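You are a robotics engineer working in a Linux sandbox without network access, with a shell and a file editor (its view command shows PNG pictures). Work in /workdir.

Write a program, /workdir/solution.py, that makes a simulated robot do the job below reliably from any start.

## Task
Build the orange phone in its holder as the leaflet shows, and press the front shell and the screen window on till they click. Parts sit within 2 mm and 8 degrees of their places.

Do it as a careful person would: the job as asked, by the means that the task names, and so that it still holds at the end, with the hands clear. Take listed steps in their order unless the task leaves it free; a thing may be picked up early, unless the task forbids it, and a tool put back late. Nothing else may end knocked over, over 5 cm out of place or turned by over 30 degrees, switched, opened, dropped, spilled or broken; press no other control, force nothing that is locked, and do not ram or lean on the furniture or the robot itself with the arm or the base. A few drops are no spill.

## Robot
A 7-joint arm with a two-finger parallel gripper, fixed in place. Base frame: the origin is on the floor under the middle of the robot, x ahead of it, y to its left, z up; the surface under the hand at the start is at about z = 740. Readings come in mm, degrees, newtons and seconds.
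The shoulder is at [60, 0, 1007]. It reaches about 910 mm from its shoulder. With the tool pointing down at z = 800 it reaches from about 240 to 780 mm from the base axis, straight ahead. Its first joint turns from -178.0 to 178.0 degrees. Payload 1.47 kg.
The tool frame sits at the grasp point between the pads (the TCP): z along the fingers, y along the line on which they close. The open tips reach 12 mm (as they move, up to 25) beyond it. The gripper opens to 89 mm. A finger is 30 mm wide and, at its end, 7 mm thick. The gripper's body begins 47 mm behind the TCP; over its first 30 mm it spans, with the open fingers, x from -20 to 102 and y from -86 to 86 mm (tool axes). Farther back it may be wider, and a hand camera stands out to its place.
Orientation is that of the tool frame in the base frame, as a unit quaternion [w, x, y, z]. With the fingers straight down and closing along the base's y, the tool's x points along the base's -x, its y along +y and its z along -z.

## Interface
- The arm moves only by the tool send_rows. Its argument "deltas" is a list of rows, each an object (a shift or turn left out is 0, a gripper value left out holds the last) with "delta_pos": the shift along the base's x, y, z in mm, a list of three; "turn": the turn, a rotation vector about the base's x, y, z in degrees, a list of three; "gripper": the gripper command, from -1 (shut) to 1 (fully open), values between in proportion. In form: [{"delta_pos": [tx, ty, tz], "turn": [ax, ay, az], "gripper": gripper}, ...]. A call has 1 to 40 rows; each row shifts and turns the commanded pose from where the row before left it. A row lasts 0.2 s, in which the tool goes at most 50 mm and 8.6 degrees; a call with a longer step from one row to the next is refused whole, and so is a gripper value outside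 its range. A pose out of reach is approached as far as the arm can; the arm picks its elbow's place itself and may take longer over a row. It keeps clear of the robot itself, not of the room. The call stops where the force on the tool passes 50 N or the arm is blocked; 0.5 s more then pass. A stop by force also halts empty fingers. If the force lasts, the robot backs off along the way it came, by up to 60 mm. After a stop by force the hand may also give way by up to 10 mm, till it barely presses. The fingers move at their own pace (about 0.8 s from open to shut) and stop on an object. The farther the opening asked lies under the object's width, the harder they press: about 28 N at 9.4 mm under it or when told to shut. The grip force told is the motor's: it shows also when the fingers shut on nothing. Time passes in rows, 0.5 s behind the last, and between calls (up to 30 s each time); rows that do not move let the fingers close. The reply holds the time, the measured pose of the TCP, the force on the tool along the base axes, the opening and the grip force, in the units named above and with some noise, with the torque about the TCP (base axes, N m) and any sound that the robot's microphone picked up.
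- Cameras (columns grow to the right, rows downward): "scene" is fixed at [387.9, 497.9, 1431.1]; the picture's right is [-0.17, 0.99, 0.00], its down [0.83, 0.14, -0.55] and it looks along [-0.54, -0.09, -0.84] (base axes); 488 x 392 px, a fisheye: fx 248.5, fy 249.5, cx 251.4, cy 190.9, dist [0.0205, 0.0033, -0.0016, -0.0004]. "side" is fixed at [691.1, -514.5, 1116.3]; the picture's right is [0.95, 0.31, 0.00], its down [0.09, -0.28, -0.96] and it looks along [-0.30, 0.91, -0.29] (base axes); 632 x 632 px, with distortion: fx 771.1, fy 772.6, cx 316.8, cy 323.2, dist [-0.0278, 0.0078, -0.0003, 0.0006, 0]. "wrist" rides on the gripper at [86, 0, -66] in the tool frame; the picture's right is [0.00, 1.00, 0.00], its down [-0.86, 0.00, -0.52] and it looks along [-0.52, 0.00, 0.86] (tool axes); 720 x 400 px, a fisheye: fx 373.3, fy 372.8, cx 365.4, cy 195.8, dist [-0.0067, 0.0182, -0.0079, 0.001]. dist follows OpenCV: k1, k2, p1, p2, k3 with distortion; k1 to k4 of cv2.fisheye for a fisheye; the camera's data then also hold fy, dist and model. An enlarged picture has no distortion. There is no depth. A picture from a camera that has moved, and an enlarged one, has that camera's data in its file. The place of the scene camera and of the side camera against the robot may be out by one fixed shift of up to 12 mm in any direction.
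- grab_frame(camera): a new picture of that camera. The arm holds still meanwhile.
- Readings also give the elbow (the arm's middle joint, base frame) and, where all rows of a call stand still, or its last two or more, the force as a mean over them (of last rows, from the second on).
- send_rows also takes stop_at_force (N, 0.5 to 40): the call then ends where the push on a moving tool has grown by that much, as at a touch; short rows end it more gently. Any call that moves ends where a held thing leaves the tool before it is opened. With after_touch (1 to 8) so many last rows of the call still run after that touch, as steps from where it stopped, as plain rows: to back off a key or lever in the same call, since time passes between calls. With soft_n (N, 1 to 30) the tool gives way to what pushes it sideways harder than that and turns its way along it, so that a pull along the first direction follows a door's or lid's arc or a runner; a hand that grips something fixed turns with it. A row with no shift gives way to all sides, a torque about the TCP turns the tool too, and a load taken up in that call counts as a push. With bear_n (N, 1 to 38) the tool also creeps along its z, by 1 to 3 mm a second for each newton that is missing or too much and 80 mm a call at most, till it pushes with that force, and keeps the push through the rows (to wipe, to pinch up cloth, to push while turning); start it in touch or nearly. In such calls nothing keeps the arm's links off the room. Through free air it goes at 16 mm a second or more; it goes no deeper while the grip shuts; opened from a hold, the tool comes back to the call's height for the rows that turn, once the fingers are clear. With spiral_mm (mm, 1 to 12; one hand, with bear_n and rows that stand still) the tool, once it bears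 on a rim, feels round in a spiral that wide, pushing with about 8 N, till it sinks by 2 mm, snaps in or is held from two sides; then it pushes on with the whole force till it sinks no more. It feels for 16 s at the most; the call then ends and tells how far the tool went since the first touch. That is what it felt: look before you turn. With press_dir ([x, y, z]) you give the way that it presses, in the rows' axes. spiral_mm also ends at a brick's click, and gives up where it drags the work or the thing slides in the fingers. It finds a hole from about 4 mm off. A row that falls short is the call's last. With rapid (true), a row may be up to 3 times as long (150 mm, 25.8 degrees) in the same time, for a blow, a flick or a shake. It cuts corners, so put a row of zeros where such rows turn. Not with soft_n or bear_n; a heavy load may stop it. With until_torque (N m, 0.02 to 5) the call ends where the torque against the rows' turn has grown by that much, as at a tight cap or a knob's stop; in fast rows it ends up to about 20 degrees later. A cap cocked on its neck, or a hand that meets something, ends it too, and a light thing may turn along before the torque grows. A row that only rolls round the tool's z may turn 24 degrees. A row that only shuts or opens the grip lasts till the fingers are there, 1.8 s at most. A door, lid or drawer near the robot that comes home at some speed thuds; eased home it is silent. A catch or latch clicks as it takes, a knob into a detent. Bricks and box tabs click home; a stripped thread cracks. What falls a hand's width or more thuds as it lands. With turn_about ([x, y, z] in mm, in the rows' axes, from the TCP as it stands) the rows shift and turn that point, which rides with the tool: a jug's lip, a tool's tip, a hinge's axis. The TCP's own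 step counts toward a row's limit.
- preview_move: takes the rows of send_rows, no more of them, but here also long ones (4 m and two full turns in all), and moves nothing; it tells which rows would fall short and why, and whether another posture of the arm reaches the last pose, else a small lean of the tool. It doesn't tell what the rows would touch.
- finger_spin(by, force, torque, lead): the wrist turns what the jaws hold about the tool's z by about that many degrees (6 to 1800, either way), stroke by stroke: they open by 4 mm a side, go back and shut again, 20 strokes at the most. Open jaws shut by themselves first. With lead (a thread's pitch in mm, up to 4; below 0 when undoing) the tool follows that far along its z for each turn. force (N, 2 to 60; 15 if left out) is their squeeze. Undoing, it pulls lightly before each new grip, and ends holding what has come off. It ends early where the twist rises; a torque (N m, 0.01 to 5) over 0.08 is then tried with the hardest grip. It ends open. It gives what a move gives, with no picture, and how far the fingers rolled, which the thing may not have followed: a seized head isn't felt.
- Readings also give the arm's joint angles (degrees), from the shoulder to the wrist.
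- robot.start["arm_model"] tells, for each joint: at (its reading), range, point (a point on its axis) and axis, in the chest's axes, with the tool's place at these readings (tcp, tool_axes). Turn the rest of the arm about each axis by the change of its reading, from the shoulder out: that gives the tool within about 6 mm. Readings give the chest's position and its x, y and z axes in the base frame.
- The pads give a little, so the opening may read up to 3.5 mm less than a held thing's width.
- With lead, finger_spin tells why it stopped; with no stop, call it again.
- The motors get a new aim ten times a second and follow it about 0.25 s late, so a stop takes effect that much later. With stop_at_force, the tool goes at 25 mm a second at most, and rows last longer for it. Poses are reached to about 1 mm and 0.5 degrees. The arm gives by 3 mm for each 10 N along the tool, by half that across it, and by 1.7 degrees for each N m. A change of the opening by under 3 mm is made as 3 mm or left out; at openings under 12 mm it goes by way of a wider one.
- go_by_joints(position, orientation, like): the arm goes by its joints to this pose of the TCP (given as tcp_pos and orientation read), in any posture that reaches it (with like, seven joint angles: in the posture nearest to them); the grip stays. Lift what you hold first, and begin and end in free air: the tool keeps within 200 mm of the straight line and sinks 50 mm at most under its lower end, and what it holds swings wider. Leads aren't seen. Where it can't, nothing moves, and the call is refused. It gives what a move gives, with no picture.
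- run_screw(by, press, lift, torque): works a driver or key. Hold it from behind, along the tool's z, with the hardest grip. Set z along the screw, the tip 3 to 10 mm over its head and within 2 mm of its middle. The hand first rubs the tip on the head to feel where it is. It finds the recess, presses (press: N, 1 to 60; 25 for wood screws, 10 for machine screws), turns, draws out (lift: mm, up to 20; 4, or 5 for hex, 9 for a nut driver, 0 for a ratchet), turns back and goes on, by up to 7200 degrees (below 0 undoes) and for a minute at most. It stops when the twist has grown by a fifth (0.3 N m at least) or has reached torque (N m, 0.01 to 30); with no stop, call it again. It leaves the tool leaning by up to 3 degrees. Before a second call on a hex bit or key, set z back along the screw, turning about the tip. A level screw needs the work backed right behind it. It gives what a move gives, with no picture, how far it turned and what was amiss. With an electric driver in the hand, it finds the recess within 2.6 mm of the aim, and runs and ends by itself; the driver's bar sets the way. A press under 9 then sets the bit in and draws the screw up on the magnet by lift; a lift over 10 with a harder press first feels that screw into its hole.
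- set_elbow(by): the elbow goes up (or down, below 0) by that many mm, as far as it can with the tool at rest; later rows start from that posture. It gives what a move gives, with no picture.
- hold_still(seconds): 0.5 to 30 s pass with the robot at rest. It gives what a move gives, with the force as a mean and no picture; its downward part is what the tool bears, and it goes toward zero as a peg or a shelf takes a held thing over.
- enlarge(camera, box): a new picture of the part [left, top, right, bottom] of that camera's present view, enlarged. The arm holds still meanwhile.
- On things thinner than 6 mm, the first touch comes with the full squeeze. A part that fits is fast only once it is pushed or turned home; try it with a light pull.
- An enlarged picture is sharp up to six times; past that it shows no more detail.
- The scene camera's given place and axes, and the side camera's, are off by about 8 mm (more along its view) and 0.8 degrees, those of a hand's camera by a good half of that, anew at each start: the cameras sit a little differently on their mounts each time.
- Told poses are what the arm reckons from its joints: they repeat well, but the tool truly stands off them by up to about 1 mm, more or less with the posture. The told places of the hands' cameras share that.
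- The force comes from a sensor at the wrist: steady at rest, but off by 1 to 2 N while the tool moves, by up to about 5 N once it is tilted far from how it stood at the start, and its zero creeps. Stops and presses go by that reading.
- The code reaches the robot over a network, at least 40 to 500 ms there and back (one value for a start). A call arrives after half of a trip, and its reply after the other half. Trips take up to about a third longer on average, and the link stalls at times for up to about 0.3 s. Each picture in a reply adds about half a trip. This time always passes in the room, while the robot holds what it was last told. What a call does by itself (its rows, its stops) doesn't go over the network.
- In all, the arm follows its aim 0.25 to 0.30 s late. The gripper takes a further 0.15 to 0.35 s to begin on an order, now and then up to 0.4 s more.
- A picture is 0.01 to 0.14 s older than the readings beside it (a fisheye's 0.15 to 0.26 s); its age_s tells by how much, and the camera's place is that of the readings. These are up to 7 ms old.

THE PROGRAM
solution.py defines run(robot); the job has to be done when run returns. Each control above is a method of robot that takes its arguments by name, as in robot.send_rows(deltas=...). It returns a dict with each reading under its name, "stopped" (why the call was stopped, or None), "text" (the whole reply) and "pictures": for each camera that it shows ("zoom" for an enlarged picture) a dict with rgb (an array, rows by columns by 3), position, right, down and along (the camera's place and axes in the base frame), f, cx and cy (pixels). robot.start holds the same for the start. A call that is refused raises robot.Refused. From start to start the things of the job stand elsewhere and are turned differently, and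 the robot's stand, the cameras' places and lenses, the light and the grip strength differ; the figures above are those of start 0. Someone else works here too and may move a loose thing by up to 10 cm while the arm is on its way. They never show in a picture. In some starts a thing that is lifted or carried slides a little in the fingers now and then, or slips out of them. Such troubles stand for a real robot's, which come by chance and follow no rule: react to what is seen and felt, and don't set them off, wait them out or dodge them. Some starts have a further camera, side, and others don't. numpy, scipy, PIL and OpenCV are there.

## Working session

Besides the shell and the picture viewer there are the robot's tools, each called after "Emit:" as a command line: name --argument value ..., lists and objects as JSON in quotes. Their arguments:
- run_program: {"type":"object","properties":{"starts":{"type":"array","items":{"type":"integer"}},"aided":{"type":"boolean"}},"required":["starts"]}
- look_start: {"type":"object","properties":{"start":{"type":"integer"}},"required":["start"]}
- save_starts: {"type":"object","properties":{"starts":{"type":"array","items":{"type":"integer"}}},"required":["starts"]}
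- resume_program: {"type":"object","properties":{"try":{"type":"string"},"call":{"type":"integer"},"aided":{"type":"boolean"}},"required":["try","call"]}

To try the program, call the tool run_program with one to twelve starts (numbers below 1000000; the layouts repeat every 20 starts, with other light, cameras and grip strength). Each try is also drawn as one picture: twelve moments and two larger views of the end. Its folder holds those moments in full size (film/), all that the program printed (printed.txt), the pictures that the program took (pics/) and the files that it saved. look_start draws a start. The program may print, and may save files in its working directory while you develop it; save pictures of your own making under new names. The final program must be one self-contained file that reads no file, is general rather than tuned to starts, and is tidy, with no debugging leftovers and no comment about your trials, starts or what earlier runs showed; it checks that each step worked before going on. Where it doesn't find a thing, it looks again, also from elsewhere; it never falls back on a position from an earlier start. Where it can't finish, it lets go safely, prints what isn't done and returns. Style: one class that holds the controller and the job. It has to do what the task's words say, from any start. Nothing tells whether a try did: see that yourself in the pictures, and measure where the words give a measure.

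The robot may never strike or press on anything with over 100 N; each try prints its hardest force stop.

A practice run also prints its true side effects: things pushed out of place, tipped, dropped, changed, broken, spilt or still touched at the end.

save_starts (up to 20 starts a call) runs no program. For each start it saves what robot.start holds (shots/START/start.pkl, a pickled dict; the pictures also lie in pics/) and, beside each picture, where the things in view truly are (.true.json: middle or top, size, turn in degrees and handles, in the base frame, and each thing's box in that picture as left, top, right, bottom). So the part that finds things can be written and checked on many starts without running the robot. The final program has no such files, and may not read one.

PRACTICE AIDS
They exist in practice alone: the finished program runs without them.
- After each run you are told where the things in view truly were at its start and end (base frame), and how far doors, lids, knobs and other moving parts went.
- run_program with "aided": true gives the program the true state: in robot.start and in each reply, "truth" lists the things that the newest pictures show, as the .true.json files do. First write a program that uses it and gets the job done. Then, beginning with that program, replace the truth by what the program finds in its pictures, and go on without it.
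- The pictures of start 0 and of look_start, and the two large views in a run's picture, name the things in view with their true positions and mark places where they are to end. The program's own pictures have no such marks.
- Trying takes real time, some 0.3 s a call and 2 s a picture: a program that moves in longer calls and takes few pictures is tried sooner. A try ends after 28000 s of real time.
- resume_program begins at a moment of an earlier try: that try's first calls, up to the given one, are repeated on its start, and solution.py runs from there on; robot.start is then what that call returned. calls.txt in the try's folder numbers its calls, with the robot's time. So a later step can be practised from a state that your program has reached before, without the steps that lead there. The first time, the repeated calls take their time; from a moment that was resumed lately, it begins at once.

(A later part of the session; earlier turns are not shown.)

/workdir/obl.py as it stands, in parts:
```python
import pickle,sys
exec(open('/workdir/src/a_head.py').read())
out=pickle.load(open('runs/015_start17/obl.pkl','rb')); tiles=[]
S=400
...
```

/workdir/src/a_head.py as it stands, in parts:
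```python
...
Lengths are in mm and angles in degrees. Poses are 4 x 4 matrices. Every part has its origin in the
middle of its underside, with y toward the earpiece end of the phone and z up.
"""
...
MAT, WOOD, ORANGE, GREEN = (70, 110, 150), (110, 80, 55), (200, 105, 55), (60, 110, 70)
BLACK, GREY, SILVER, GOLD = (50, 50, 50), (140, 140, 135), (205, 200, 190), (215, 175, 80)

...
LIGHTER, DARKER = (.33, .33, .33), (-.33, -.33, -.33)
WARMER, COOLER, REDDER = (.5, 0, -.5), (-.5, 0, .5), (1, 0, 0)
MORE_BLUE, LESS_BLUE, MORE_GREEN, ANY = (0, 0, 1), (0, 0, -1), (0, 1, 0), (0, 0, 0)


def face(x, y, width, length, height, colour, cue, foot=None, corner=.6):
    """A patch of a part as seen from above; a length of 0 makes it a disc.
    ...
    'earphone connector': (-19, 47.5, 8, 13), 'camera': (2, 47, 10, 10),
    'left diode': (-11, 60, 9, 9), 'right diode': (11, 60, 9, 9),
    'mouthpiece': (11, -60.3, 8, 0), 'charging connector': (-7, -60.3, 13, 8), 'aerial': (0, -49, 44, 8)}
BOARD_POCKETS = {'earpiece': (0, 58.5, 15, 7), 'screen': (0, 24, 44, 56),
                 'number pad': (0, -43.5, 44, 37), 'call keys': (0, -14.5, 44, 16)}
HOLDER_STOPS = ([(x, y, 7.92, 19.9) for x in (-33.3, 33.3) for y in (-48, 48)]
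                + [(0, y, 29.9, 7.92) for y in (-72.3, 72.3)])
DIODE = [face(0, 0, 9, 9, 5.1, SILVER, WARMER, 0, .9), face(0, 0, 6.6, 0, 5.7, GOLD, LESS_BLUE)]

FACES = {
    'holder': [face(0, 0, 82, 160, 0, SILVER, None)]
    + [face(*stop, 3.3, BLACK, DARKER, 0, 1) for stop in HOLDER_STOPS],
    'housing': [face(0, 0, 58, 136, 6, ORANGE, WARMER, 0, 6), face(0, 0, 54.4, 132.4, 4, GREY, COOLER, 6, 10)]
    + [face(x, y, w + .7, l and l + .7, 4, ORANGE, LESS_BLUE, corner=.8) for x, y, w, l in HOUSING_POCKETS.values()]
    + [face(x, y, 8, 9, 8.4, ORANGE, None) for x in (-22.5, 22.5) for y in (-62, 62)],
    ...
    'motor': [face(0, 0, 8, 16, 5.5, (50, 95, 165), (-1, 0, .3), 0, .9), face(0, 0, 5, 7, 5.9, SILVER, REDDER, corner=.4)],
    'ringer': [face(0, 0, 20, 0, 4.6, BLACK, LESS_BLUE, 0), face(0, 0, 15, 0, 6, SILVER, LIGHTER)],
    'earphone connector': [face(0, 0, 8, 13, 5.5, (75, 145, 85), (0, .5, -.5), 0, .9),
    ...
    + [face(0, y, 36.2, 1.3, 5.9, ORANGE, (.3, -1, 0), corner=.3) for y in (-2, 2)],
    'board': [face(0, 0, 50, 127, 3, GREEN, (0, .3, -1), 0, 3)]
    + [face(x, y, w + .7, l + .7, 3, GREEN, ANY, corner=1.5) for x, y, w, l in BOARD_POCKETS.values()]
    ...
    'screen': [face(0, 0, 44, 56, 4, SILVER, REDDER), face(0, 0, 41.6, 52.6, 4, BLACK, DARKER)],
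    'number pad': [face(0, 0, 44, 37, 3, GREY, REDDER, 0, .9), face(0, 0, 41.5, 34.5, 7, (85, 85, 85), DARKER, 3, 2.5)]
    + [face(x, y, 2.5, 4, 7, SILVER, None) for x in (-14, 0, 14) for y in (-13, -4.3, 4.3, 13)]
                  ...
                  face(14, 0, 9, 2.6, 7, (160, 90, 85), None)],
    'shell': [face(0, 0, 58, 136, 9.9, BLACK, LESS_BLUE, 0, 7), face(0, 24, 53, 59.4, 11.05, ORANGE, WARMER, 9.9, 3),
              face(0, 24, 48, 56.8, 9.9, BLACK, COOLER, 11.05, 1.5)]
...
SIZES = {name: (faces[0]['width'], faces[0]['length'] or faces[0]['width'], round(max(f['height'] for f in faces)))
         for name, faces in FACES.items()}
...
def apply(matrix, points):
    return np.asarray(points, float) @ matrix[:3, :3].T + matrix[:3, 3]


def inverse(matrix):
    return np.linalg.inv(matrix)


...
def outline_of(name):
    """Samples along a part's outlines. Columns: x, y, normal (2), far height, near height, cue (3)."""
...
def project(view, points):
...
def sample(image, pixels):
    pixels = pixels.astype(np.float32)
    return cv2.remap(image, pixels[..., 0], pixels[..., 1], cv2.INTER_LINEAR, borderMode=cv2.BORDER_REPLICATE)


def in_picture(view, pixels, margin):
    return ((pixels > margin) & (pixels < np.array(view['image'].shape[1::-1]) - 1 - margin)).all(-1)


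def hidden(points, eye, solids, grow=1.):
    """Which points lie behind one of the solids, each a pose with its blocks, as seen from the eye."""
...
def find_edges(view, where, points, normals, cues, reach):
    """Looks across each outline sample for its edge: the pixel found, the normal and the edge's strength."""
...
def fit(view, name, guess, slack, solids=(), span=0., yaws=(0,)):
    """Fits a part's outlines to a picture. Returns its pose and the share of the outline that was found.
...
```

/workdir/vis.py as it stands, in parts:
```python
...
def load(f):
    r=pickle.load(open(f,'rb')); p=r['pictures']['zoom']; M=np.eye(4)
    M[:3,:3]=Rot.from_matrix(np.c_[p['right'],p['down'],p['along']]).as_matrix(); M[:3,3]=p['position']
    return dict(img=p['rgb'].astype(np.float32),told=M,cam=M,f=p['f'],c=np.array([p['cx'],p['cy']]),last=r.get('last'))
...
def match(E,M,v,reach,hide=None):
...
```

View /workdir/v/a.png

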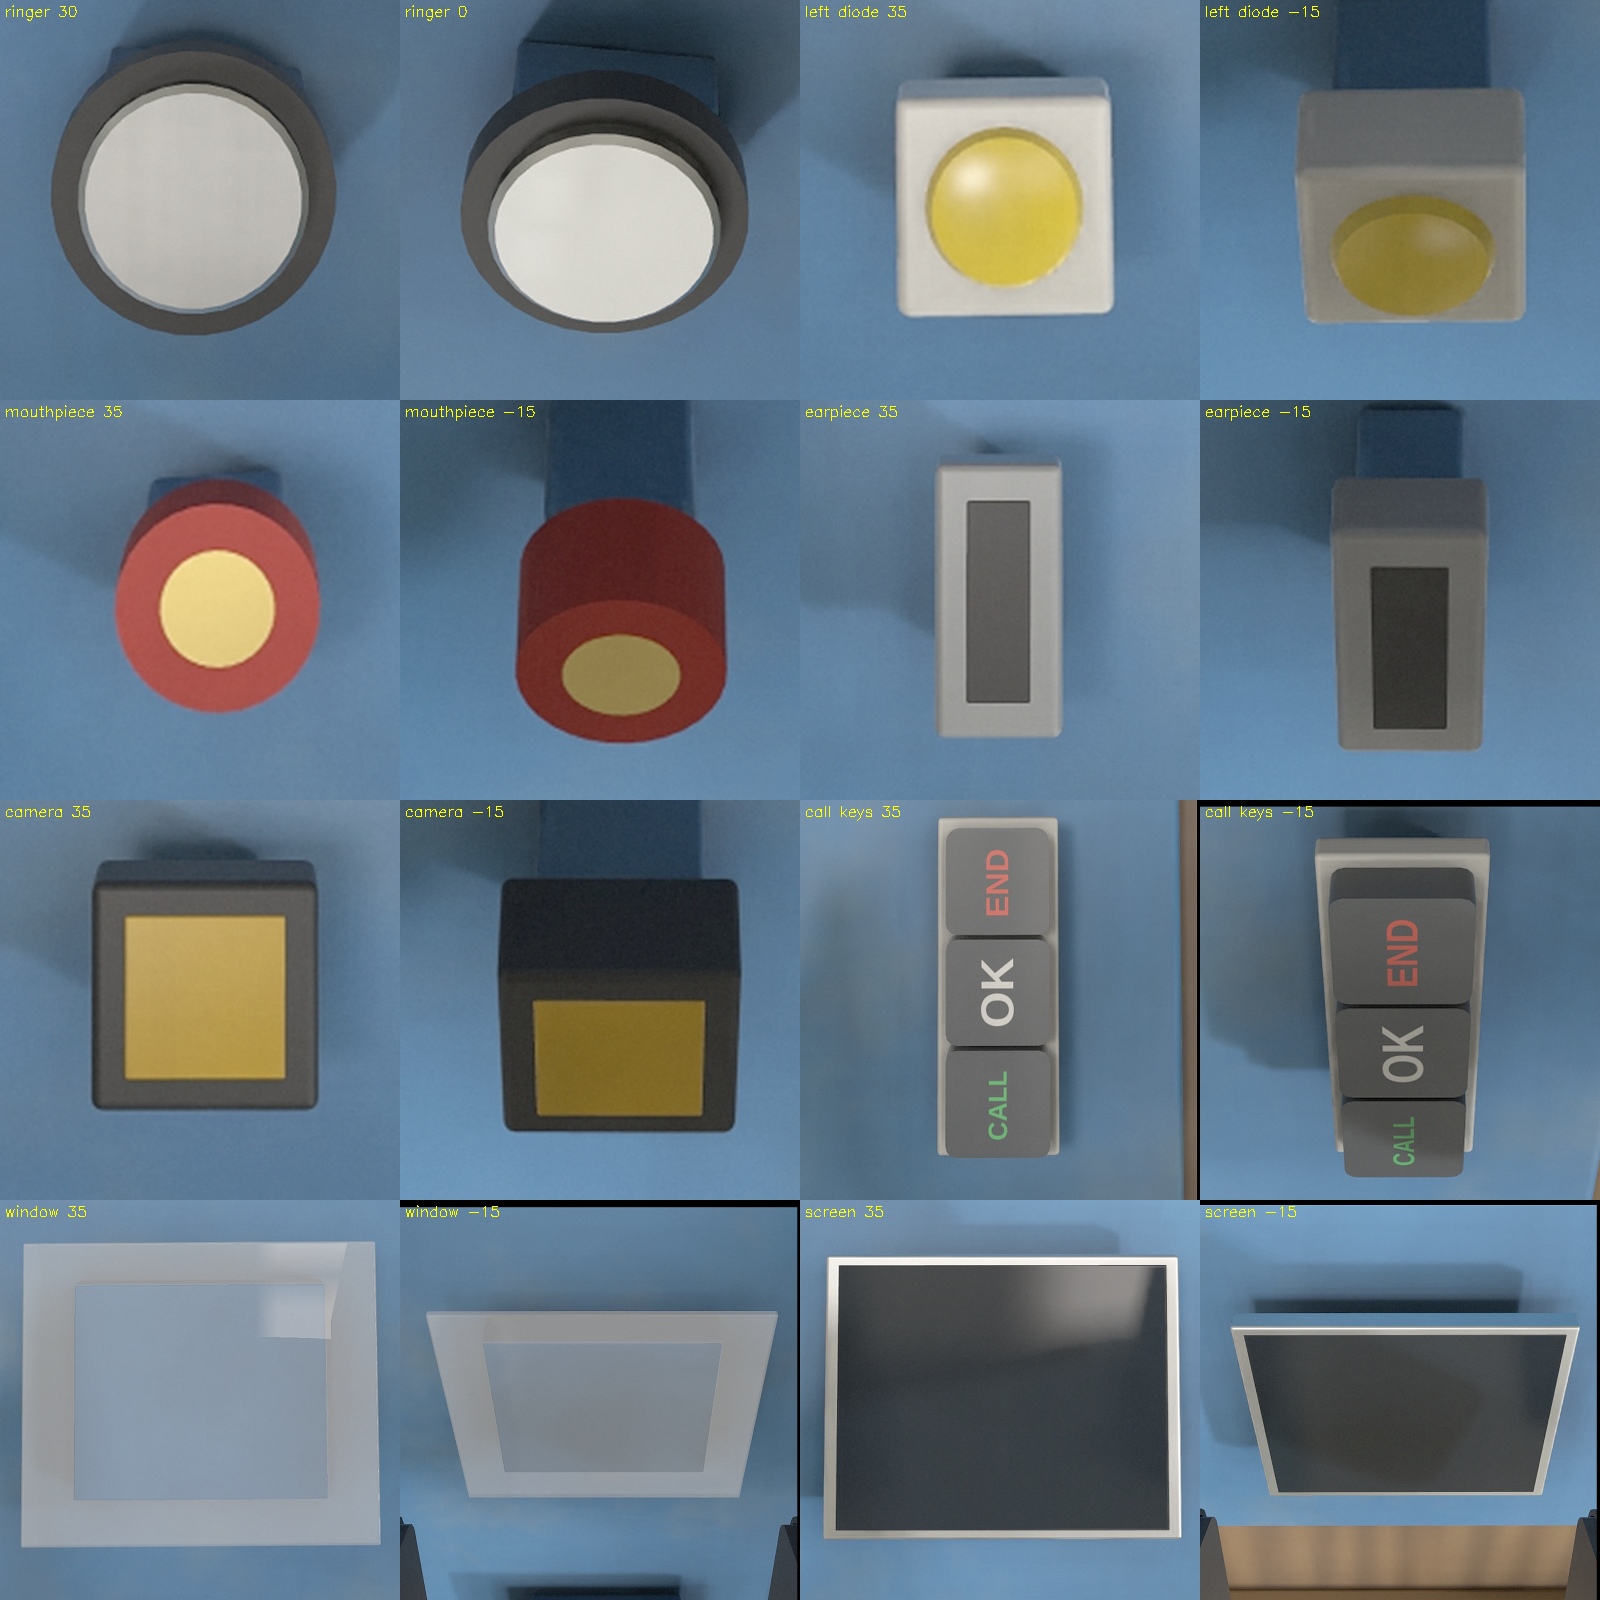

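```bash
cd /workdir; cat > obl2.py <<'E'
import pickle,sys
exec(open('/workdir/src/a_head.py').read())
np.set_printoptions(precision=2,suppress=True,linewidth=170)
out=pickle.load(open('runs/015_start17/obl.pkl','rb'))
def V(n,l):
    v,w=out[n,l]; return {**v,'image':v['image'].astype(np.float32)},w
def edges(v,M,a,b,side,thr=2.5):
    t=np.linspace(0,1,400); P=np.array(a)+(np.array(b)-np.array(a))*t[:,None]
    prof=np.mean([sample(v['image'],project(v,apply(M,P+np.array(side)*k))[None])[0] for k in(-1,-.5,0,.5,1)],0)
    L=np.linalg.norm(np.array(b)-np.array(a)); g=np.linalg.norm(gaussian_filter1d(prof,.1*400/L,axis=0,order=1),axis=1)*400/L/10
    pk=[i for i in range(2,398) if g[i]>g[i-1] and g[i]>=g[i+1] and g[i]>thr]; ax=np.argmax(abs(np.array(b)-a))
    return [(round(P[i,ax],2),int(g[i])) for i in pk]
for n,l1,l2 in (('ringer',30,0),('left diode',35,-15),('mouthpiece',35,-15),('earpiece',35,-15),('camera',35,-15),('call keys',35,-15),('screen',35,-15),('window',35,-15)):
    v,w=V(n,l1); M,f=fit(v,n,w,(3,3,.01,.01,.01,3),span=3); v2,_=V(n,l2); M2,f2=fit(v2,n,M,(3,3,.01,.01,.01,3),span=3)
    W,L,h=SIZES[n]; e=apply(inverse(M),v2['camera'][:3,3]); print(n,f,f2,'second view shift',(inverse(M)@M2)[:3,3],'eye',e)
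    if n=='ringer':
        print(' body',edges(v2,M,(0,10,-2),(0,10,9),(.5,0,0))); print(' cap ',edges(v2,M,(0,8,2),(0,8,9),(.5,0,0)))
        print(' top x',edges(v,M,(-12,0,5),(12,0,5),(0,.5,0)))
    else:
        print(' side',edges(v2,M,(W/2,0,-2),(W/2,0,9),(0,.7,0),1.2))
        print(' top y',edges(v,M,(0 if n!='call keys' else 5,-L/2-2,h-1),(0 if n!='call keys' else 5,L/2+2,h-1),(.5,0,0)))
        if n=='call keys':
            print(' keyside',edges(v2,M,(20.75,0,-2),(20.75,0,12),(0,.7,0),1.2)); print(' top x',edges(v,M,(-24,4.5,7),(24,4.5,7),(0,.5,0)))
E
python obl2.py
```

```text
ringer 0.8101291943319019 0.4960066565026713 second view shift [ 0.46 -0.58 -0.  ] eye [  4.72  81.34 116.46]
 body [(np.float64(-1.7), 3), (np.float64(-1.15), 6), (np.float64(1.67), 4), (np.float64(5.25), 16), (np.float64(6.93), 3), (np.float64(7.57), 4), (np.float64(8.26), 3)]
 cap  [(np.float64(2.16), 14), (np.float64(3.68), 2), (np.float64(4.42), 4), (np.float64(5.19), 3), (np.float64(6.42), 49), (np.float64(7.72), 37)]
 top x [(np.float64(-9.89), 23), (np.float64(-7.97), 27), (np.float64(-7.55), 47), (np.float64(7.49), 57), (np.float64(7.97), 22), (np.float64(8.63), 2), (np.float64(9.89), 18)]
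left diode 0.838106731901441 0.6892866758299319 second view shift [ 0.62 -0.25 -0.  ] eye [90.76 -2.77 88.28]
 side [(np.float64(0.18), 18), (np.float64(2.49), 1), (np.float64(4.45), 10), (np.float64(5.17), 5), (np.float64(6.02), 11), (np.float64(6.99), 6), (np.float64(7.65), 1)]
 top y [(np.float64(-4.48), 61), (np.float64(-3.73), 6), (np.float64(-3.27), 34), (np.float64(0.37), 2), (np.float64(0.83), 3), (np.float64(1.87), 3), (np.float64(2.2), 4), (np.float64(2.53), 3), (np.float64(2.98), 20), (np.float64(3.31), 37), (np.float64(4.45), 40)]
mouthpiece 0.9981295579850021 0.799795654295072 second view shift [-0.16 -0.01 -0.  ] eye [90.68 -1.42 88.78]
 side [(np.float64(0.51), 12), (np.float64(5.88), 8), (np.float64(7.68), 27)]
 top y [(np.float64(-4.02), 34), (np.float64(-2.21), 59), (np.float64(2.21), 62), (np.float64(4.02), 34)]
earpiece 0.908957811868514 0.9574304970412395 second view shift [-0.12 -0.48 -0.  ] eye [91.25 -1.16 88.38]
 side [(np.float64(0.23), 7), (np.float64(3.46), 5), (np.float64(4.12), 5), (np.float64(5.88), 24)]
 top y [(np.float64(-3.87), 2), (np.float64(-3.54), 29), (np.float64(-2.96), 3), (np.float64(-1.78), 49), (np.float64(1.83), 51), (np.float64(2.83), 2), (np.float64(3.21), 20), (np.float64(3.54), 20)]
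camera 0.9207187997166631 0.9977626970335457 second view shift [ 0.06 -0.51 -0.  ] eye [90.08 -0.72 88.58]
 side [(np.float64(0.1), 9), (np.float64(5.36), 1), (np.float64(5.64), 1), (np.float64(6.13), 1), (np.float64(7.21), 28)]
 top y [(np.float64(-5.04), 22), (np.float64(-4.75), 8), (np.float64(-3.53), 46), (np.float64(3.53), 44), (np.float64(4.68), 14), (np.float64(5.04), 36)]
call keys 0.7217998455864477 0.6290055976054407 second view shift [-0.43 -0.42 -0.  ] eye [90.41 -0.81 89.08]
 side [(np.float64(0.59), 23), (np.float64(1.45), 1), (np.float64(2.88), 18), (np.float64(3.76), 11), (np.float64(4.86), 33), (np.float64(8.86), 1)]
 top y [(np.float64(-9.8), 3), (np.float64(-9.45), 3), (np.float64(-7.79), 36), (np.float64(-7.39), 13), (np.float64(-6.59), 4), (np.float64(6.79), 20), (np.float64(7.29), 10), (np.float64(7.74), 34)]
 keyside [(np.float64(-1.02), 22), (np.float64(-0.14), 1), (np.float64(1.3), 18), (np.float64(2.18), 11), (np.float64(3.33), 33), (np.float64(7.61), 17), (np.float64(10.56), 19), (np.float64(11.19), 13)]
 top x [(np.float64(-20.51), 15), (np.float64(-7.16), 26), (np.float64(-6.56), 29), (np.float64(6.92), 27), (np.float64(7.52), 27), (np.float64(21.11), 20), (np.float64(21.83), 6), (np.float64(22.44), 30)]
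screen 0.5565903881085958 0.621507857624207 second view shift [ 0.57 -1.24  0.  ] eye [89.71 -1.1  88.68]
 side [(np.float64(0.54), 40), (np.float64(4.29), 68), (np.float64(4.67), 53), (np.float64(5.64), 1), (np.float64(6.02), 58)]
 top y [(np.float64(-28.2), 84), (np.float64(-27.89), 29), (np.float64(-26.39), 76), (np.float64(25.79), 57), (np.float64(27.29), 3), (np.float64(27.74), 34)]
window 0.76740561393871 0.7693508972963293 second view shift [-0.07 -0.53 -0.  ] eye [90.1  -1.65 88.48]
 side [(np.float64(-0.24), 2), (np.float64(0.1), 25), (np.float64(0.45), 3), (np.float64(0.98), 7), (np.float64(7.68), 4), (np.float64(8.04), 9), (np.float64(8.45), 1)]
 top y [(np.float64(-28.15), 34), (np.float64(-19.89), 7), (np.float64(19.74), 6), (np.float64(28.0), 27)]
```

```bash
cd /workdir; for r in 17 3 6; do echo "== $r"; grep -E "^(INSERT|=>|   touch.*part-seat)" runs/014_start$r/printed.txt | sed -E 's/   touch (T|F)[a-z]* part-seat (\[[^]]*\]).*/\1\2/; s/=> .* off (\[[^]]*\]).* (f=[0-9.]*).*/=> \1 \2;/; s/ +/ /g' | tr '\n' ' ' | sed 's/; /\n/g' | cut -c1-260; done; python -c "
import numpy as np; print(np.load('runs/014_start17/img0011.npy').shape)"
```

```text
== 17
INSERT housing T[ 0.04 -0.27 0.43] => [-0.19 0.17 -0.61] f=0.98
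INSERT cell T[-0.1 -0.46 0.24] => [-0.34 -0.03 -0.24] f=0.86
INSERT motor T[ 0.26 -0.21 0.32] => [0.34 0.04 0. ] f=0.90
INSERT ringer F[-0.54 -0.38 -2.46] => [-0.01 0.65 0. ] f=0.46
INSERT earphone connector T[-0.37 -0.82 2.27] T[-0.54 -0.17 3.17] T[-0.14 -0.06 3.45] T[-0.14 -0.14 3.76] T[-0.59 -0.04 3.83] T[ 0.44 -0.04 3.84] T[ 0.11 -0.15 3.19] T[-0.09 0.28 3.05] T[ 0.13 -0.28 3.13] T[0.66 0.21 3.81] => [0.03 0.27 0. ] f=0.88
INSERT camera F[ 0.39 -0.14 0.05] => [0.3 0.24 0. ] f=0.84
INSERT left diode T[0.58 0.48 2.55] T[0.2 0.39 2.73] T[-0.09 -0.41 0.44] => [ 0.24 -0.23 -0. ] f=0.62
INSERT right diode T[-0.06 -0.03 1.54] T[-0.49 0.11 1.24] T[-0.49 0.11 1.34] T[ 0.5 -0.17 1.64] T[ 0.08 -0.31 1.34] T[0.22 0.39 1.74] T[-0.13 -0.1 1.34] T[-0.49 -0.17 1.24] T[-0.06 -0.17 1.44] T[0.15 0.04 1.24] => [ 1.68 0.34 -0. ] f=0.34
INSERT mouthpiece T[-0.21 0.16 1.55] T[-0.34 0.09 1.55] T[-0.05 0.15 -0.19] => [0.35 0.35 0. ] f=1.00
INSERT charging connector T[ 0.31 -0.12 1.44] T[-0. 1.19 2.22] T[ 0.15 -0.2 1.85] T[-0.52 0.04 2.14] T[-0.06 0.41 2.03] T[0.6 0.04 2.15] T[ 0.15 -0.34 1.91] T[ 0.32 -0.02 1.9 ] T[ 0.14 -0.13 2. ] T[0.2 0.21 2.27] => [ 0.22 -0.16 -0. ] f=0.87
INSERT aerial T[-1.08 1.03 2.06] T[0.19 0.4 2.33] T[-0.67 -0.46 0.35] => [-0.25 -0.42 -0. ] f=1.00
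INSERT board T[0.41 0.06 0.07] => [0.2 0.53 0.04] f=0.60
INSERT earpiece T[-0.4 -0.61 0.85] T[-0.28 0.53 2.54] T[-0.16 1.32 2.53] T[0.79 0.78 2.43] T[0.18 0.14 2.27] T[0.25 0.07 2.59] T[0.35 0.33 2.49] T[-0.6 0.56 2.4 ] T[ 0.07 -0.95 2.3 ] T[-0.16 0.28 2.3 ] => [-0.55 -1.91 0. ] f=0.61
INSERT screen T[-0.05 -0.89 0.91] T[ 0.17 -0.05 0.76] T[0.37 0.06 0.57] => [ 0.26 1.23 -0.87] f=0.73
INSERT number pad T[-0.46 -0.26 0.68] => [-0.38 0.97 -0.86] f=0.63
INSERT call keys T[-0.52 -0.42 3.84] T[-0.34 1.4 4.27] T[-0.11 0.49 4.06] T[-0.05 0.76 4.55] T[0.46 0.32 4.19] T[-0.37 0.31 4.56] T[0.13 0.07 4.89] T[ 0.3 -0.45 5.1 ] T[ 0.22 -0.3 5.02] T[-0.07 0.24 5.6 ] => [-1.36 -1.36 0. ] f=0.38
INSERT shell T[-0.6 -0.06 4.99] T[-0.83 0.2 5.4 ] T[-0.08 -0.2 5.1 ] T[-0.14 0.01 4.99] T[-0.28 0.15 4.99] T[-0.14 0. 5.18] T[-0.07 -0.35 5.19] T[0.77 0.36 4.89] T[-0.08 -0.06 4.99] T[0.07 0.08 4.98] => [-0.72 0.92 1.36] f=0.61
INSERT window T[-0.29 0.56 4.25] T[-0.48 0.21 3.52] T[0.27 1.05 3.11] T[-0.12 1.09 3.78] T[-0.13 1.09 3.69] T[0.5 1.21 3.44] T[ 0.36 -0.63 5.55] T[0.11 0.86 6.31] T[1.19 1.25 6.95] T[ 0.79 -0.06 6.92] => [-0.35 0.84 1.34] f=0.64
== 3
INSERT housing T[0.44 0.49 2.08] => [ 0.19 -0.44 -0.59] f=0.97
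INSERT cell T[0.51 1.72 2.24] T[0.38 0.8 0.23] => [-0.15 -0.17 -0.37] f=0.84
INSERT motor T[0.54 1.78 2.53] T[-0.03 0.53 0.33] => [0.04 0.23 0. ] f=0.67
INSERT ringer F[ 1.02 1.34 -1.99] => [0.07 0.79 0. ] f=0.48
INSERT earphone connector T[0.18 1.94 1.89] T[-0.01 0.75 1.02] => [-0.29 0.41 0. ] f=0.90
INSERT camera T[-0.32 1.85 2.15] T[-0.1 0.49 1.35] T[-0.04 0.5 1.15] => [0. 0.46 0. ] f=0.70
INSERT left diode T[-0.74 1.22 3.71] T[0.24 1.26 2.43] T[-0.19 0.41 2.03] T[-0.37 0.58 2.3 ] T[-0.56 0.56 2.6 ] T[0.27 0.02 0.97] => [ 0.24 0.32 -0. ] f=0.56
INSERT right diode T[0.49 0.16 0.85] => [ 1.78 -0.14 -0. ] f=0.39
INSERT mouthpiece T[0.5 0.71 2.31] T[ 0.18 -0.51 1.67] T[0.51 0.26 1.77] T[-0.3 0.25 1.59] T[-0.29 -0.15 1.7 ] T[0.07 0.2 2.2 ] T[0.15 0.52 2.32] T[-0.11 0.04 2.05] T[-0.09 -0.11 0.66] => [-0.22 0.22 0. ] f=1.00
INSERT charging connector T[0.01 0.45 1.19] => [0.13 0.29 0. ] f=0.88
INSERT aerial T[-0.41 -0.13 0.2 ] => [-0.08 -0.42 -0. ] f=1.00
INSERT board T[ 0.09 -0.58 -0.54] => [-0.44 -0.26 -0.38] f=0.61
INSERT earpiece T[-0.56 0.29 0.79] T[ 0.26 -0.08 0.59] => [ 2.03 -1.89 0. ] f=0.57
INSERT screen T[-0.13 0.79 0.02] => [ 0.3 0.69 -0.98] f=0.71
INSERT number pad T[0.79 0.85 0.72] T[0.76 0.53 1.27] T[0.49 1.34 1.19] T[1.15 0.98 0.49] => [ 0.83 1.94 -0.55] f=0.29
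INSERT call keys T[0.28 0.37 4.12] T[0.48 0.84 4.35] T[-0.09 1.05 3.5 ] T[-0.5 0.04 3.96] T[-0.53 0.13 3.61] T[-0.06 -0.15 3.73] T[-0.06 -0.02 3.56] T[ 0.25 -0.5 3.71] T[ 0.62 -0.28 3.87] T[-0.24 0.2 3.67] => [-0.01 -1.78 -0. ] f=0.41
INSERT shell T[-0.34 0.13 4.48] T[-0.12 0.22 4.66] T[-0.47 0. 4.36] T[0.09 0.27 4.46] T[0.08 0.13 4.34] T[ 0.09 -0.01 4.34] T[-0.12 0.08 4.67] T[ 0.16 -0.06 4.27] T[ 0.09 -0.14 4.37] T[ 0.44 -0.22 4.37] => [0.74 0.17 0.93] f=0.65
INSERT window T[-0.22 -0.56 2.24] T[ 1.26 -0.48 1.77] T[0.12 1.02 2.21] T[-1.36 -0.17 2.46] T[0.96 0.93 1.15] T[-0.28 -0.43 2.82] T[-2.43 0.64 0.32] => [-1.21 -1.03 0.32] f=0.20
== 6
INSERT housing T[ 0.93 -1.25 2.47] => [ 0.03 -0.08 -0.51] f=0.97
INSERT cell T[ 0.94 -1.52 1.51] T[ 0.27 -0.49 1.2 ] => [ 0.39 -0.34 -0.39] f=0.87
INSERT motor T[ 0.95 -1.52 1.48] T[ 0.85 -0.59 1.79] F[ 0.7 -0.13 -0.4 ] => [-0.41 -0.23 0. ] f=0.97
INSERT ringer F[ 0.94 -1.77 -0.9 ] => [0.02 0.66 0. ] f=0.46
INSERT earphone connector T[ 1. -2.18 2.19] T[ 0.65 -0.93 1.63] T[ 1.28 -0.92 1.98] T[0.53 0.01 0.52] => [ 0.34 0.06 -0. ] f=0.87
INSERT camera T[ 0.95 -2.19 2.09] T[ 1.17 -0.69 2.24] T[-0.09 -0.49 0.27] => [ 0.03 -0.2 0. ] f=0.71
INSERT left diode T[ 1.29 -1.58 2.42] T[ 0.25 -0.36 0.5 ] => [ 0.01 0.18 -0. ] f=0.60
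INSERT right diode T[-0.38 0.21 1.69] T[-0.6 0.08 1.79] T[0.3 0.11 0.59] => [ 0.71 0.44 -0. ] f=0.58
INSERT mouthpiece T[-0.08 -0.13 0.63] => [ 0.21 -0.09 0. ] f=1.00
INSERT charging connector T[ 0.51 -0.77 1.4 ] T[-0.36 -0.42 1.08] => [-0.1 0.22 0. ] f=0.88
INSERT aerial T[ 1.38 -0.54 1.85] T[ 0.38 -0.12 0.54] => [-0.1 -0.32 -0. ] f=0.99
INSERT board T[-0.1 0.24 0.11] => [ 0.46 -0.04 -0.11] f=0.66
INSERT earpiece F[-1.43 -0.02 0.92] F[-0.93 -0.2 0.72] F[-0.34 0.03 1.41] F[0.35 0.32 1.5 ] F[-0.46 0.76 1.9 ] F[0.02 1.44 1.69] F[0.04 0.06 2. ] F[0.23 0.59 1.9 ] F[0.32 0.89 1.99] F[-0.47 0.14 3.18] => [ 1.93 -1.17 0. ] f=0.28
INSERT screen T[-0.3 -0.01 -0. ] => [-0.14 0.66 -1.13] f=0.74
INSERT number pad T[-0.37 0.67 0.85] T[ 0.22 -0.2 1.4 ] T[0.05 0.84 1.24] T[-0.46 -0.33 1.4 ] T[-1.05 0.23 1.63] T[ 0.16 -0.28 1.67] T[-0.56 0.47 1.81] T[-0.46 0.35 1.98] T[ 0.06 -0.07 1.9 ] T[ 0.25 -0.13 1.71] => [ 0.16 1.39 -0.38] f=0.66
INSERT call keys T[-0.9 -0.37 5.01] T[ 0.11 -0.29 6.79] T[ 1.72 -0.47 6.75] T[-0.38 0.06 6.81] T[-0.01 0.16 6.89] T[ 0.25 -0.24 7.08] T[-0.28 -0.09 6.34] T[-0.24 0.02 7.32] T[-0.23 0.17 7.49] T[0.28 0.35 7.42] => [-0.38 2.19 0. ] f=0.32
INSERT shell T[-0.14 -0.19 4.12] T[-0.36 -0.02 4.25] T[-0.07 0.09 4.35] T[0.24 0.39 4.25] T[0.34 0.29 4.06] T[ 0.03 -0.51 4.05] T[ 0.24 -0.32 4.15] T[-0.57 -0.02 4.03] T[-0.36 0.18 4.12] T[0.04 0.28 4.12] => [-0.22 1.29 -0.5 ] f=0.52
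INSERT window T[0.12 0.3 4.36] T[1.56 0.81 3.61] T[0.86 0.27 4.18] T[-1.34 -0.94 5.49] T[-0.69 -0.75 4.34] T[ 0.49 -1.28 4.03] T[-0.09 -1.18 4.16] T[-1.14 -1.35 4.04] T[-0.31 -0.85 4.17] T[ 0.74 -0.54 4.53] => [-3.14 0.08 0.54] f=0.58
(720, 720, 3)
```

```bash
cd /workdir; python - <<'E'
import re
s=open('src/a_head.py').read()
s=s.replace("DIODE = [face(0, 0, 9, 9, 5.1, SILVER, WARMER, 0, .9), face(0, 0, 6.6, 0, 5.7, GOLD, LESS_BLUE)]",
"DIODE = [face(0, 0, 9, 9, 4.1, SILVER, REDDER, corner=.9), face(0, 0, 6.6, 0, 5.2, GOLD, LESS_BLUE, 4.2)]")
s=s.replace("[face(0, 0, 20, 0, 4.6, BLACK, LESS_BLUE, 0), face(0, 0, 15, 0, 6, SILVER, LIGHTER)]","[face(0, 0, 20, 0, 3.6, BLACK, LESS_BLUE, 0), face(0, 0, 15.4, 0, 5.8, SILVER, LIGHTER)]")
s=s.replace("GREEN, (0, .3, -1), 0, 3)]","GREEN, GREENER, 0, 3)]")
s=s.replace("MORE_BLUE, LESS_BLUE, MORE_GREEN, ANY = (0, 0, 1), (0, 0, -1), (0, 1, 0), (0, 0, 0)","MORE_BLUE, LESS_BLUE, MORE_GREEN, ANY = (0, 0, 1), (0, 0, -1), (0, 1, 0), (0, 0, 0)\nGREENER, LESS_GREEN = (-.6, .5, -.6), (.3, -1, 0)")
a=s.index("    'number pad': [face(0, 0, 44, 37"); b=s.index("    'shell': [face(0, 0, 58, 136, 9.9")
s=s[:a]+"""    'number pad': [face(0, 0, 44, 37, 2.4, GREY, None), face(0, 0, 41.6, 34.6, 7, KEY, LESS_GREEN, 2.4, 2.5)]
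    + [face(x, y, 2.5, 4, 7, SILVER, None) for x in (-14, 0, 14) for y in (-13, -4.3, 4.3, 13)]
    + [face(x, 0, .7, 34.6, 7, BLACK, DARKER, corner=.35) for x in (-7.05, 7.05)]
    + [face(0, y, 41.6, .7, 7, BLACK, DARKER, corner=.35) for y in (-8.8, 0, 8.8)],
    'call keys': [face(0, 0, 44, 16, 2.4, GREY, None), face(0, 0, 41.6, 13.4, 7, KEY, LESS_GREEN, 2.4, 2.5),
                  face(0, 0, 7.5, 3.4, 7, SILVER, None), face(-14, 0, 9, 2.6, 7, (85, 140, 95), None),
                  face(14, 0, 9, 2.6, 7, (160, 90, 85), None)]
    + [face(x, 0, .7, 11, 7, BLACK, DARKER, corner=.35) for x in (-7.05, 7.05)],
"""+s[b:]
s=s.replace("BLACK, GREY, SILVER, GOLD = (50, 50, 50), (140, 140, 135), (205, 200, 190), (215, 175, 80)","BLACK, KEY, GREY, SILVER, GOLD = (50, 50, 50), (85, 85, 85), (140, 140, 135), (205, 200, 190), (215, 175, 80)")
open('src/a_head.py','w').write(s)
E
cat > ev.py <<'E'
# ev.py part run... : refit saved pictures, per face and side: found share and residual (mm, outward +)
import sys,pickle,glob,re
exec(open('/workdir/src/a_head.py').read())
np.set_printoptions(precision=2,suppress=True,linewidth=200)
import os
if os.environ.get('X'): exec(os.environ['X'])
name=sys.argv[1]
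def faces_index(name):
    F=FACES[name]; idx=[]
    for i,f in enumerate(F):
        FACES[name]=[f]
        if f['cue'] is not None: idx+=[i]*len(outline_of(name))
    FACES[name]=F; return np.array(idx)
idx=faces_index(name); groups={}
for run in sys.argv[2:]:
    stage=None; k=0
    for l in open('runs/%s/printed.txt'%run):
        m=re.match(r'(PICK|INSERT|RELEASE|PRESS|LOOK|CHECK) (.*)',l)
        if m: stage=m[1]+('' if m[2]==name else '*'); k=0
        m=re.match(r'\s+fit#(\d+) (.*?) f=([\d.]+)',l)
        if not m or m[2]!=name or not stage: continue
        k+=1
        if k>(3 if stage=='PICK' else 1): continue
        d=pickle.load(open('runs/%s/fit%04d.pkl'%(run,int(m[1])),'rb')); v=d['view']; v['image']=np.load('runs/%s/img%04d.npy'%(run,v['id'])).astype(np.float32)
        sl=list(d['slack'])
        if os.environ.get('FZ'): sl[2:5]=[.01]*3
        M,f=fit(v,name,d['guess'],sl,d['solids'],max(d['span'],2),d['yaws'])
        if f==0: continue
        ol=outline_of(name); eye=v['camera'][:3,3]; near=((apply(inverse(M),eye)[:2]-ol[:,:2])*ol[:,2:4]).sum(1)>0
        P=np.c_[ol[:,:2],np.where(near,ol[:,5],ol[:,4])]; pl=apply(M,P); seen=in_picture(v,project(v,pl),8)&~hidden(pl,eye,d['solids'])
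        px=np.linalg.norm(pl-eye,axis=1).mean()/v['focal'][0]
        e,ac,st=find_edges(v,M,P,np.c_[ol[:,2:4],np.zeros(len(ol))],ol[:,6:],max(2,.5/px)); r=((e-project(v,pl))*ac).sum(1)*px
        g=groups.setdefault(stage+str(k),[]); g.append((f,(inverse(d['guess'])@M)[:3,3],idx[seen],near[seen],r[seen],st[seen],run[-2:]+'#'+m[1]))
for s,g in groups.items():
    print(s,'f',np.array([x[0] for x in g])[:12],'dz',np.array([x[1][2] for x in g])[:12],[x[6] for x in g][:4])
    I,N,R,S=(np.concatenate([x[i] for x in g]) for i in(2,3,4,5)); out=[]
    for i in np.unique(I)[:int(os.environ.get('NF',7))]:
        t='%d:'%i
        for n in(1,0):
            q=(I==i)&(N==n)
            if q.sum(): t+=' %s%+.2f/%d'%('fn'[n],np.median(R[q]),np.median(S[q]))
        out.append(t)
    print('    ',' | '.join(out))
E
R="014_start17 014_start3 014_start6"; for p in "number pad" "call keys" board "left diode" ringer; do echo "## $p"; python ev.py "$p" $R; done
```

```text
## number pad
PICK1 f [0.67 0.68 0.69] dz [-1.5  -0.74 -0.56] ['17#199', 't3#141', 't6#149']
     1: n-0.08/15 f+0.01/1 | 14: n-0.04/14 f-0.03/15 | 15: n-0.04/11 f-0.03/9 | 16: n-0.05/23 f-0.03/22 | 17: n-0.03/23 f-0.05/21 | 18: n-0.00/22 f-0.07/21
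PICK2 f [0.62 0.25 0.36] dz [-0.08 -0.04 -0.05] ['17#200', 't3#142', 't6#150']
     1: n-0.01/6 f-0.06/0 | 14: n-0.00/20 f-0.07/18 | 15: n+0.12/17 f-0.07/16 | 16: n-0.04/14 f-0.03/9 | 17: n-0.04/12 f-0.03/9 | 18: n+0.02/6 f-0.04/5
INSERT1 f [0.62 0.2  0.31] dz [-0.16 -0.19 -0.06] ['17#201', 't3#143', 't6#151']
     1: n-0.01/2 f-0.38/0 | 14: n+0.02/15 f-0.10/12 | 15: n+0.01/15 f-0.09/13 | 16: n-0.02/12 f-0.05/1 | 17: n-0.05/9 f-0.04/1 | 18: n-0.04/3 f-0.05/1
RELEASE1 f [0.7  0.53 0.7 ] dz [-1.02 -2.84 -1.26] ['17#204', 't3#152', 't6#174']
     1: n-0.08/15 f-0.00/5 | 14: n-0.05/4 f-0.02/4 | 15: n-0.04/9 f-0.01/4 | 16: n-0.03/20 f-0.02/19 | 17: n-0.03/19 f-0.04/18 | 18: n-0.01/20 f-0.07/19
## call keys
PICK1 f [0.51 0.65 0.72] dz [-0. -0.  0.] ['17#205', 't3#153', 't6#175']
     1: n-0.00/12 f-0.05/2 | 5: n-0.01/15 f-0.07/15 | 6: n-0.01/9 f-0.04/9
PICK2 f [0.43 0.6  0.52] dz [-0. -0. -0.] ['17#206', 't3#154', 't6#176']
     1: n-0.00/12 f-0.17/3 | 5: n-0.26/0 f-0.12/20 | 6: n-0.07/0 f-0.10/13
PICK3 f [0.55 0.52 0.56] dz [-0. -0. -0.] ['17#207', 't3#155', 't6#177']
     1: n-0.00/6 f+0.43/1 | 5: n+0.03/16 f-0.11/13 | 6: n+0.09/9 f-0.13/6
INSERT1 f [0.51 0.52 0.46] dz [-0. -0. -0.] ['17#208', 't3#156', 't6#178']
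     1: n-0.00/6 f-0.07/0 | 5: n+0.01/13 f-0.14/16 | 6: n+0.02/11 f-0.16/10
RELEASE1 f [0.5  0.43 0.34] dz [ 0. -0.  0.] ['17#231', 't3#179', 't6#201']
     1: n+0.00/10 f-0.26/0 | 5: n-0.04/5 f+0.01/7 | 6: n-0.16/4 f+0.00/6
## board
PICK1 f [0.82 0.83 0.82] dz [-1.04 -0.4   1.05] ['17#156', 't3#120', 't6#110']
     0: n+0.20/1 f-0.01/4 | 1: n+0.02/1 f-0.06/9 | 2: n-0.07/1 f+0.06/10 | 3: n+0.03/1 f+0.01/10 | 4: n+0.01/1 f-0.01/13 | 5: n-0.01/28 f-0.02/28 | 6: n-0.01/28 f+0.01/28
PICK2 f [0.85 0.82 0.82] dz [ 0.2  -0.08 -0.33] ['17#157', 't3#121', 't6#111']
     0: n-0.00/2 f-0.01/5 | 1: n+0.00/2 f+0.04/11 | 2: n-0.06/1 f+0.04/9 | 3: n-0.00/1 f+0.05/14 | 4: n+0.03/1 f-0.01/13 | 5: n-0.00/30 f-0.03/31 | 6: n+0.01/29 f+0.00/30
INSERT1 f [0.8  0.79 0.81] dz [-0.01  0.02 -0.06] ['17#158', 't3#122', 't6#112']
     0: n-0.31/5 f-0.00/8 | 1: n+0.04/2 f+0.11/7 | 2: n+0.04/1 f+0.03/8 | 3: n-0.00/2 f-0.00/9 | 4: n+0.05/1 f-0.02/14 | 5: n-0.04/26 f-0.03/26 | 6: n-0.02/23 f-0.01/25
RELEASE1 f [0.65 0.67 0.69] dz [-0.15 -0.18 -0.08] ['17#161', 't3#125', 't6#115']
     0: n-0.03/6 f-0.07/1 | 1: n-0.00/2 f+0.08/5 | 2: n-0.03/1 f-0.02/6 | 3: n+0.01/1 f-0.02/6 | 4: n+0.06/1 f-0.04/12 | 5: n-0.07/22 f-0.00/23 | 6: n-0.03/25 f+0.00/24
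INSERT*1 f [0.56 0.78 0.71 0.71 0.51 0.78 0.77 0.8  0.85 0.74 0.81] dz [ 0.12  0.14 -0.23  0.94  0.14  0.6   0.45  0.53  0.15 -0.13 -0.17] ['17#166', '17#192', '17#202', '17#209']
     0: n-0.10/1 f+0.00/10 | 1: n+0.01/3 f-0.09/1 | 2: n+0.03/3 f-0.01/14 | 3: n+0.02/4 f+0.02/15 | 4: n-0.02/1 f-0.01/10 | 5: n-0.01/30 f-0.01/31 | 6: n-0.00/28 f+0.02/29
RELEASE*1 f [0.73 0.58 0.63 0.59 0.53 0.67 0.54 0.64 0.42 0.73 0.7  0.46] dz [ 0.4  -0.04  1.26 -0.01 -0.47  0.33  0.97  0.85 -0.27  0.18  0.86 -0.17] ['17#187', '17#197', '17#203', '17#230']
     0: n-0.14/1 f+0.00/4 | 1: n-0.36/3 f+0.19/3 | 2: n+0.01/1 f+0.01/13 | 3: n+0.01/1 f-0.00/10 | 4: n+0.02/1 f-0.00/13 | 5: n+0.02/29 f-0.05/30 | 6: n+0.02/27 f-0.01/28
## left diode
PICK1 f [0.84 0.86 0.87] dz [ 0. -0.  0.] ['17#69', 't3#59', 't6#65']
     0: n-0.01/11 f+0.04/29 | 1: n-0.01/23 f-0.28/22
PICK3 f [0.43 0.36 0.46] dz [-0.  0.  0.] ['17#71', 't3#61', 't6#67']
     0: n+0.31/0 f+0.05/24 | 1: n-0.01/2 f-0.12/21
INSERT1 f [0.49 0.51 0.52] dz [-0. -0. -0.] ['17#72', 't3#62', 't6#68']
     0: n-0.00/1 f-0.00/24 | 1: n-0.10/6 f-0.28/18
RELEASE1 f [0.87 0.85 0.84] dz [0. 0. 0.] ['17#79', 't3#75', 't6#73']
     0: n-0.02/14 f+0.03/29 | 1: n-0.01/30 f-0.29/24
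## ringer
PICK1 f [0.78 0.84 0.66] dz [-0. -0.  0.] ['17#28', 't3#32', 't6#34']
     0: n+0.03/3 f-0.00/16 | 1: n-0.10/22 f-0.24/23
PICK3 f [0.22 0.22 0.08] dz [-0. -0.  0.] ['17#30', 't3#34', 't6#36']
     0: n-0.11/3 f-0.16/0 | 1: n-0.16/0 f-0.05/0
INSERT1 f [0.12 0.39 0.16] dz [-0. -0.  0.] ['17#31', 't3#35', 't6#37']
     0: n+0.00/0 f-0.00/8 | 1: n+0.05/0 f+0.06/2
RELEASE1 f [0.42 0.42 0.42] dz [0. 0. 0.] ['17#34', 't3#38', 't6#40']
     0: f+0.05/18 | 1: n+0.04/0 f+0.03/1
```

```bash
cd /workdir; python vf.py 014_start17 71 72 200 207 014_start3 61 62 142 155 014_start6 67 68 150 177 -c 4 -s 380 -z 6 -n 1
```

```text
(no output)
```

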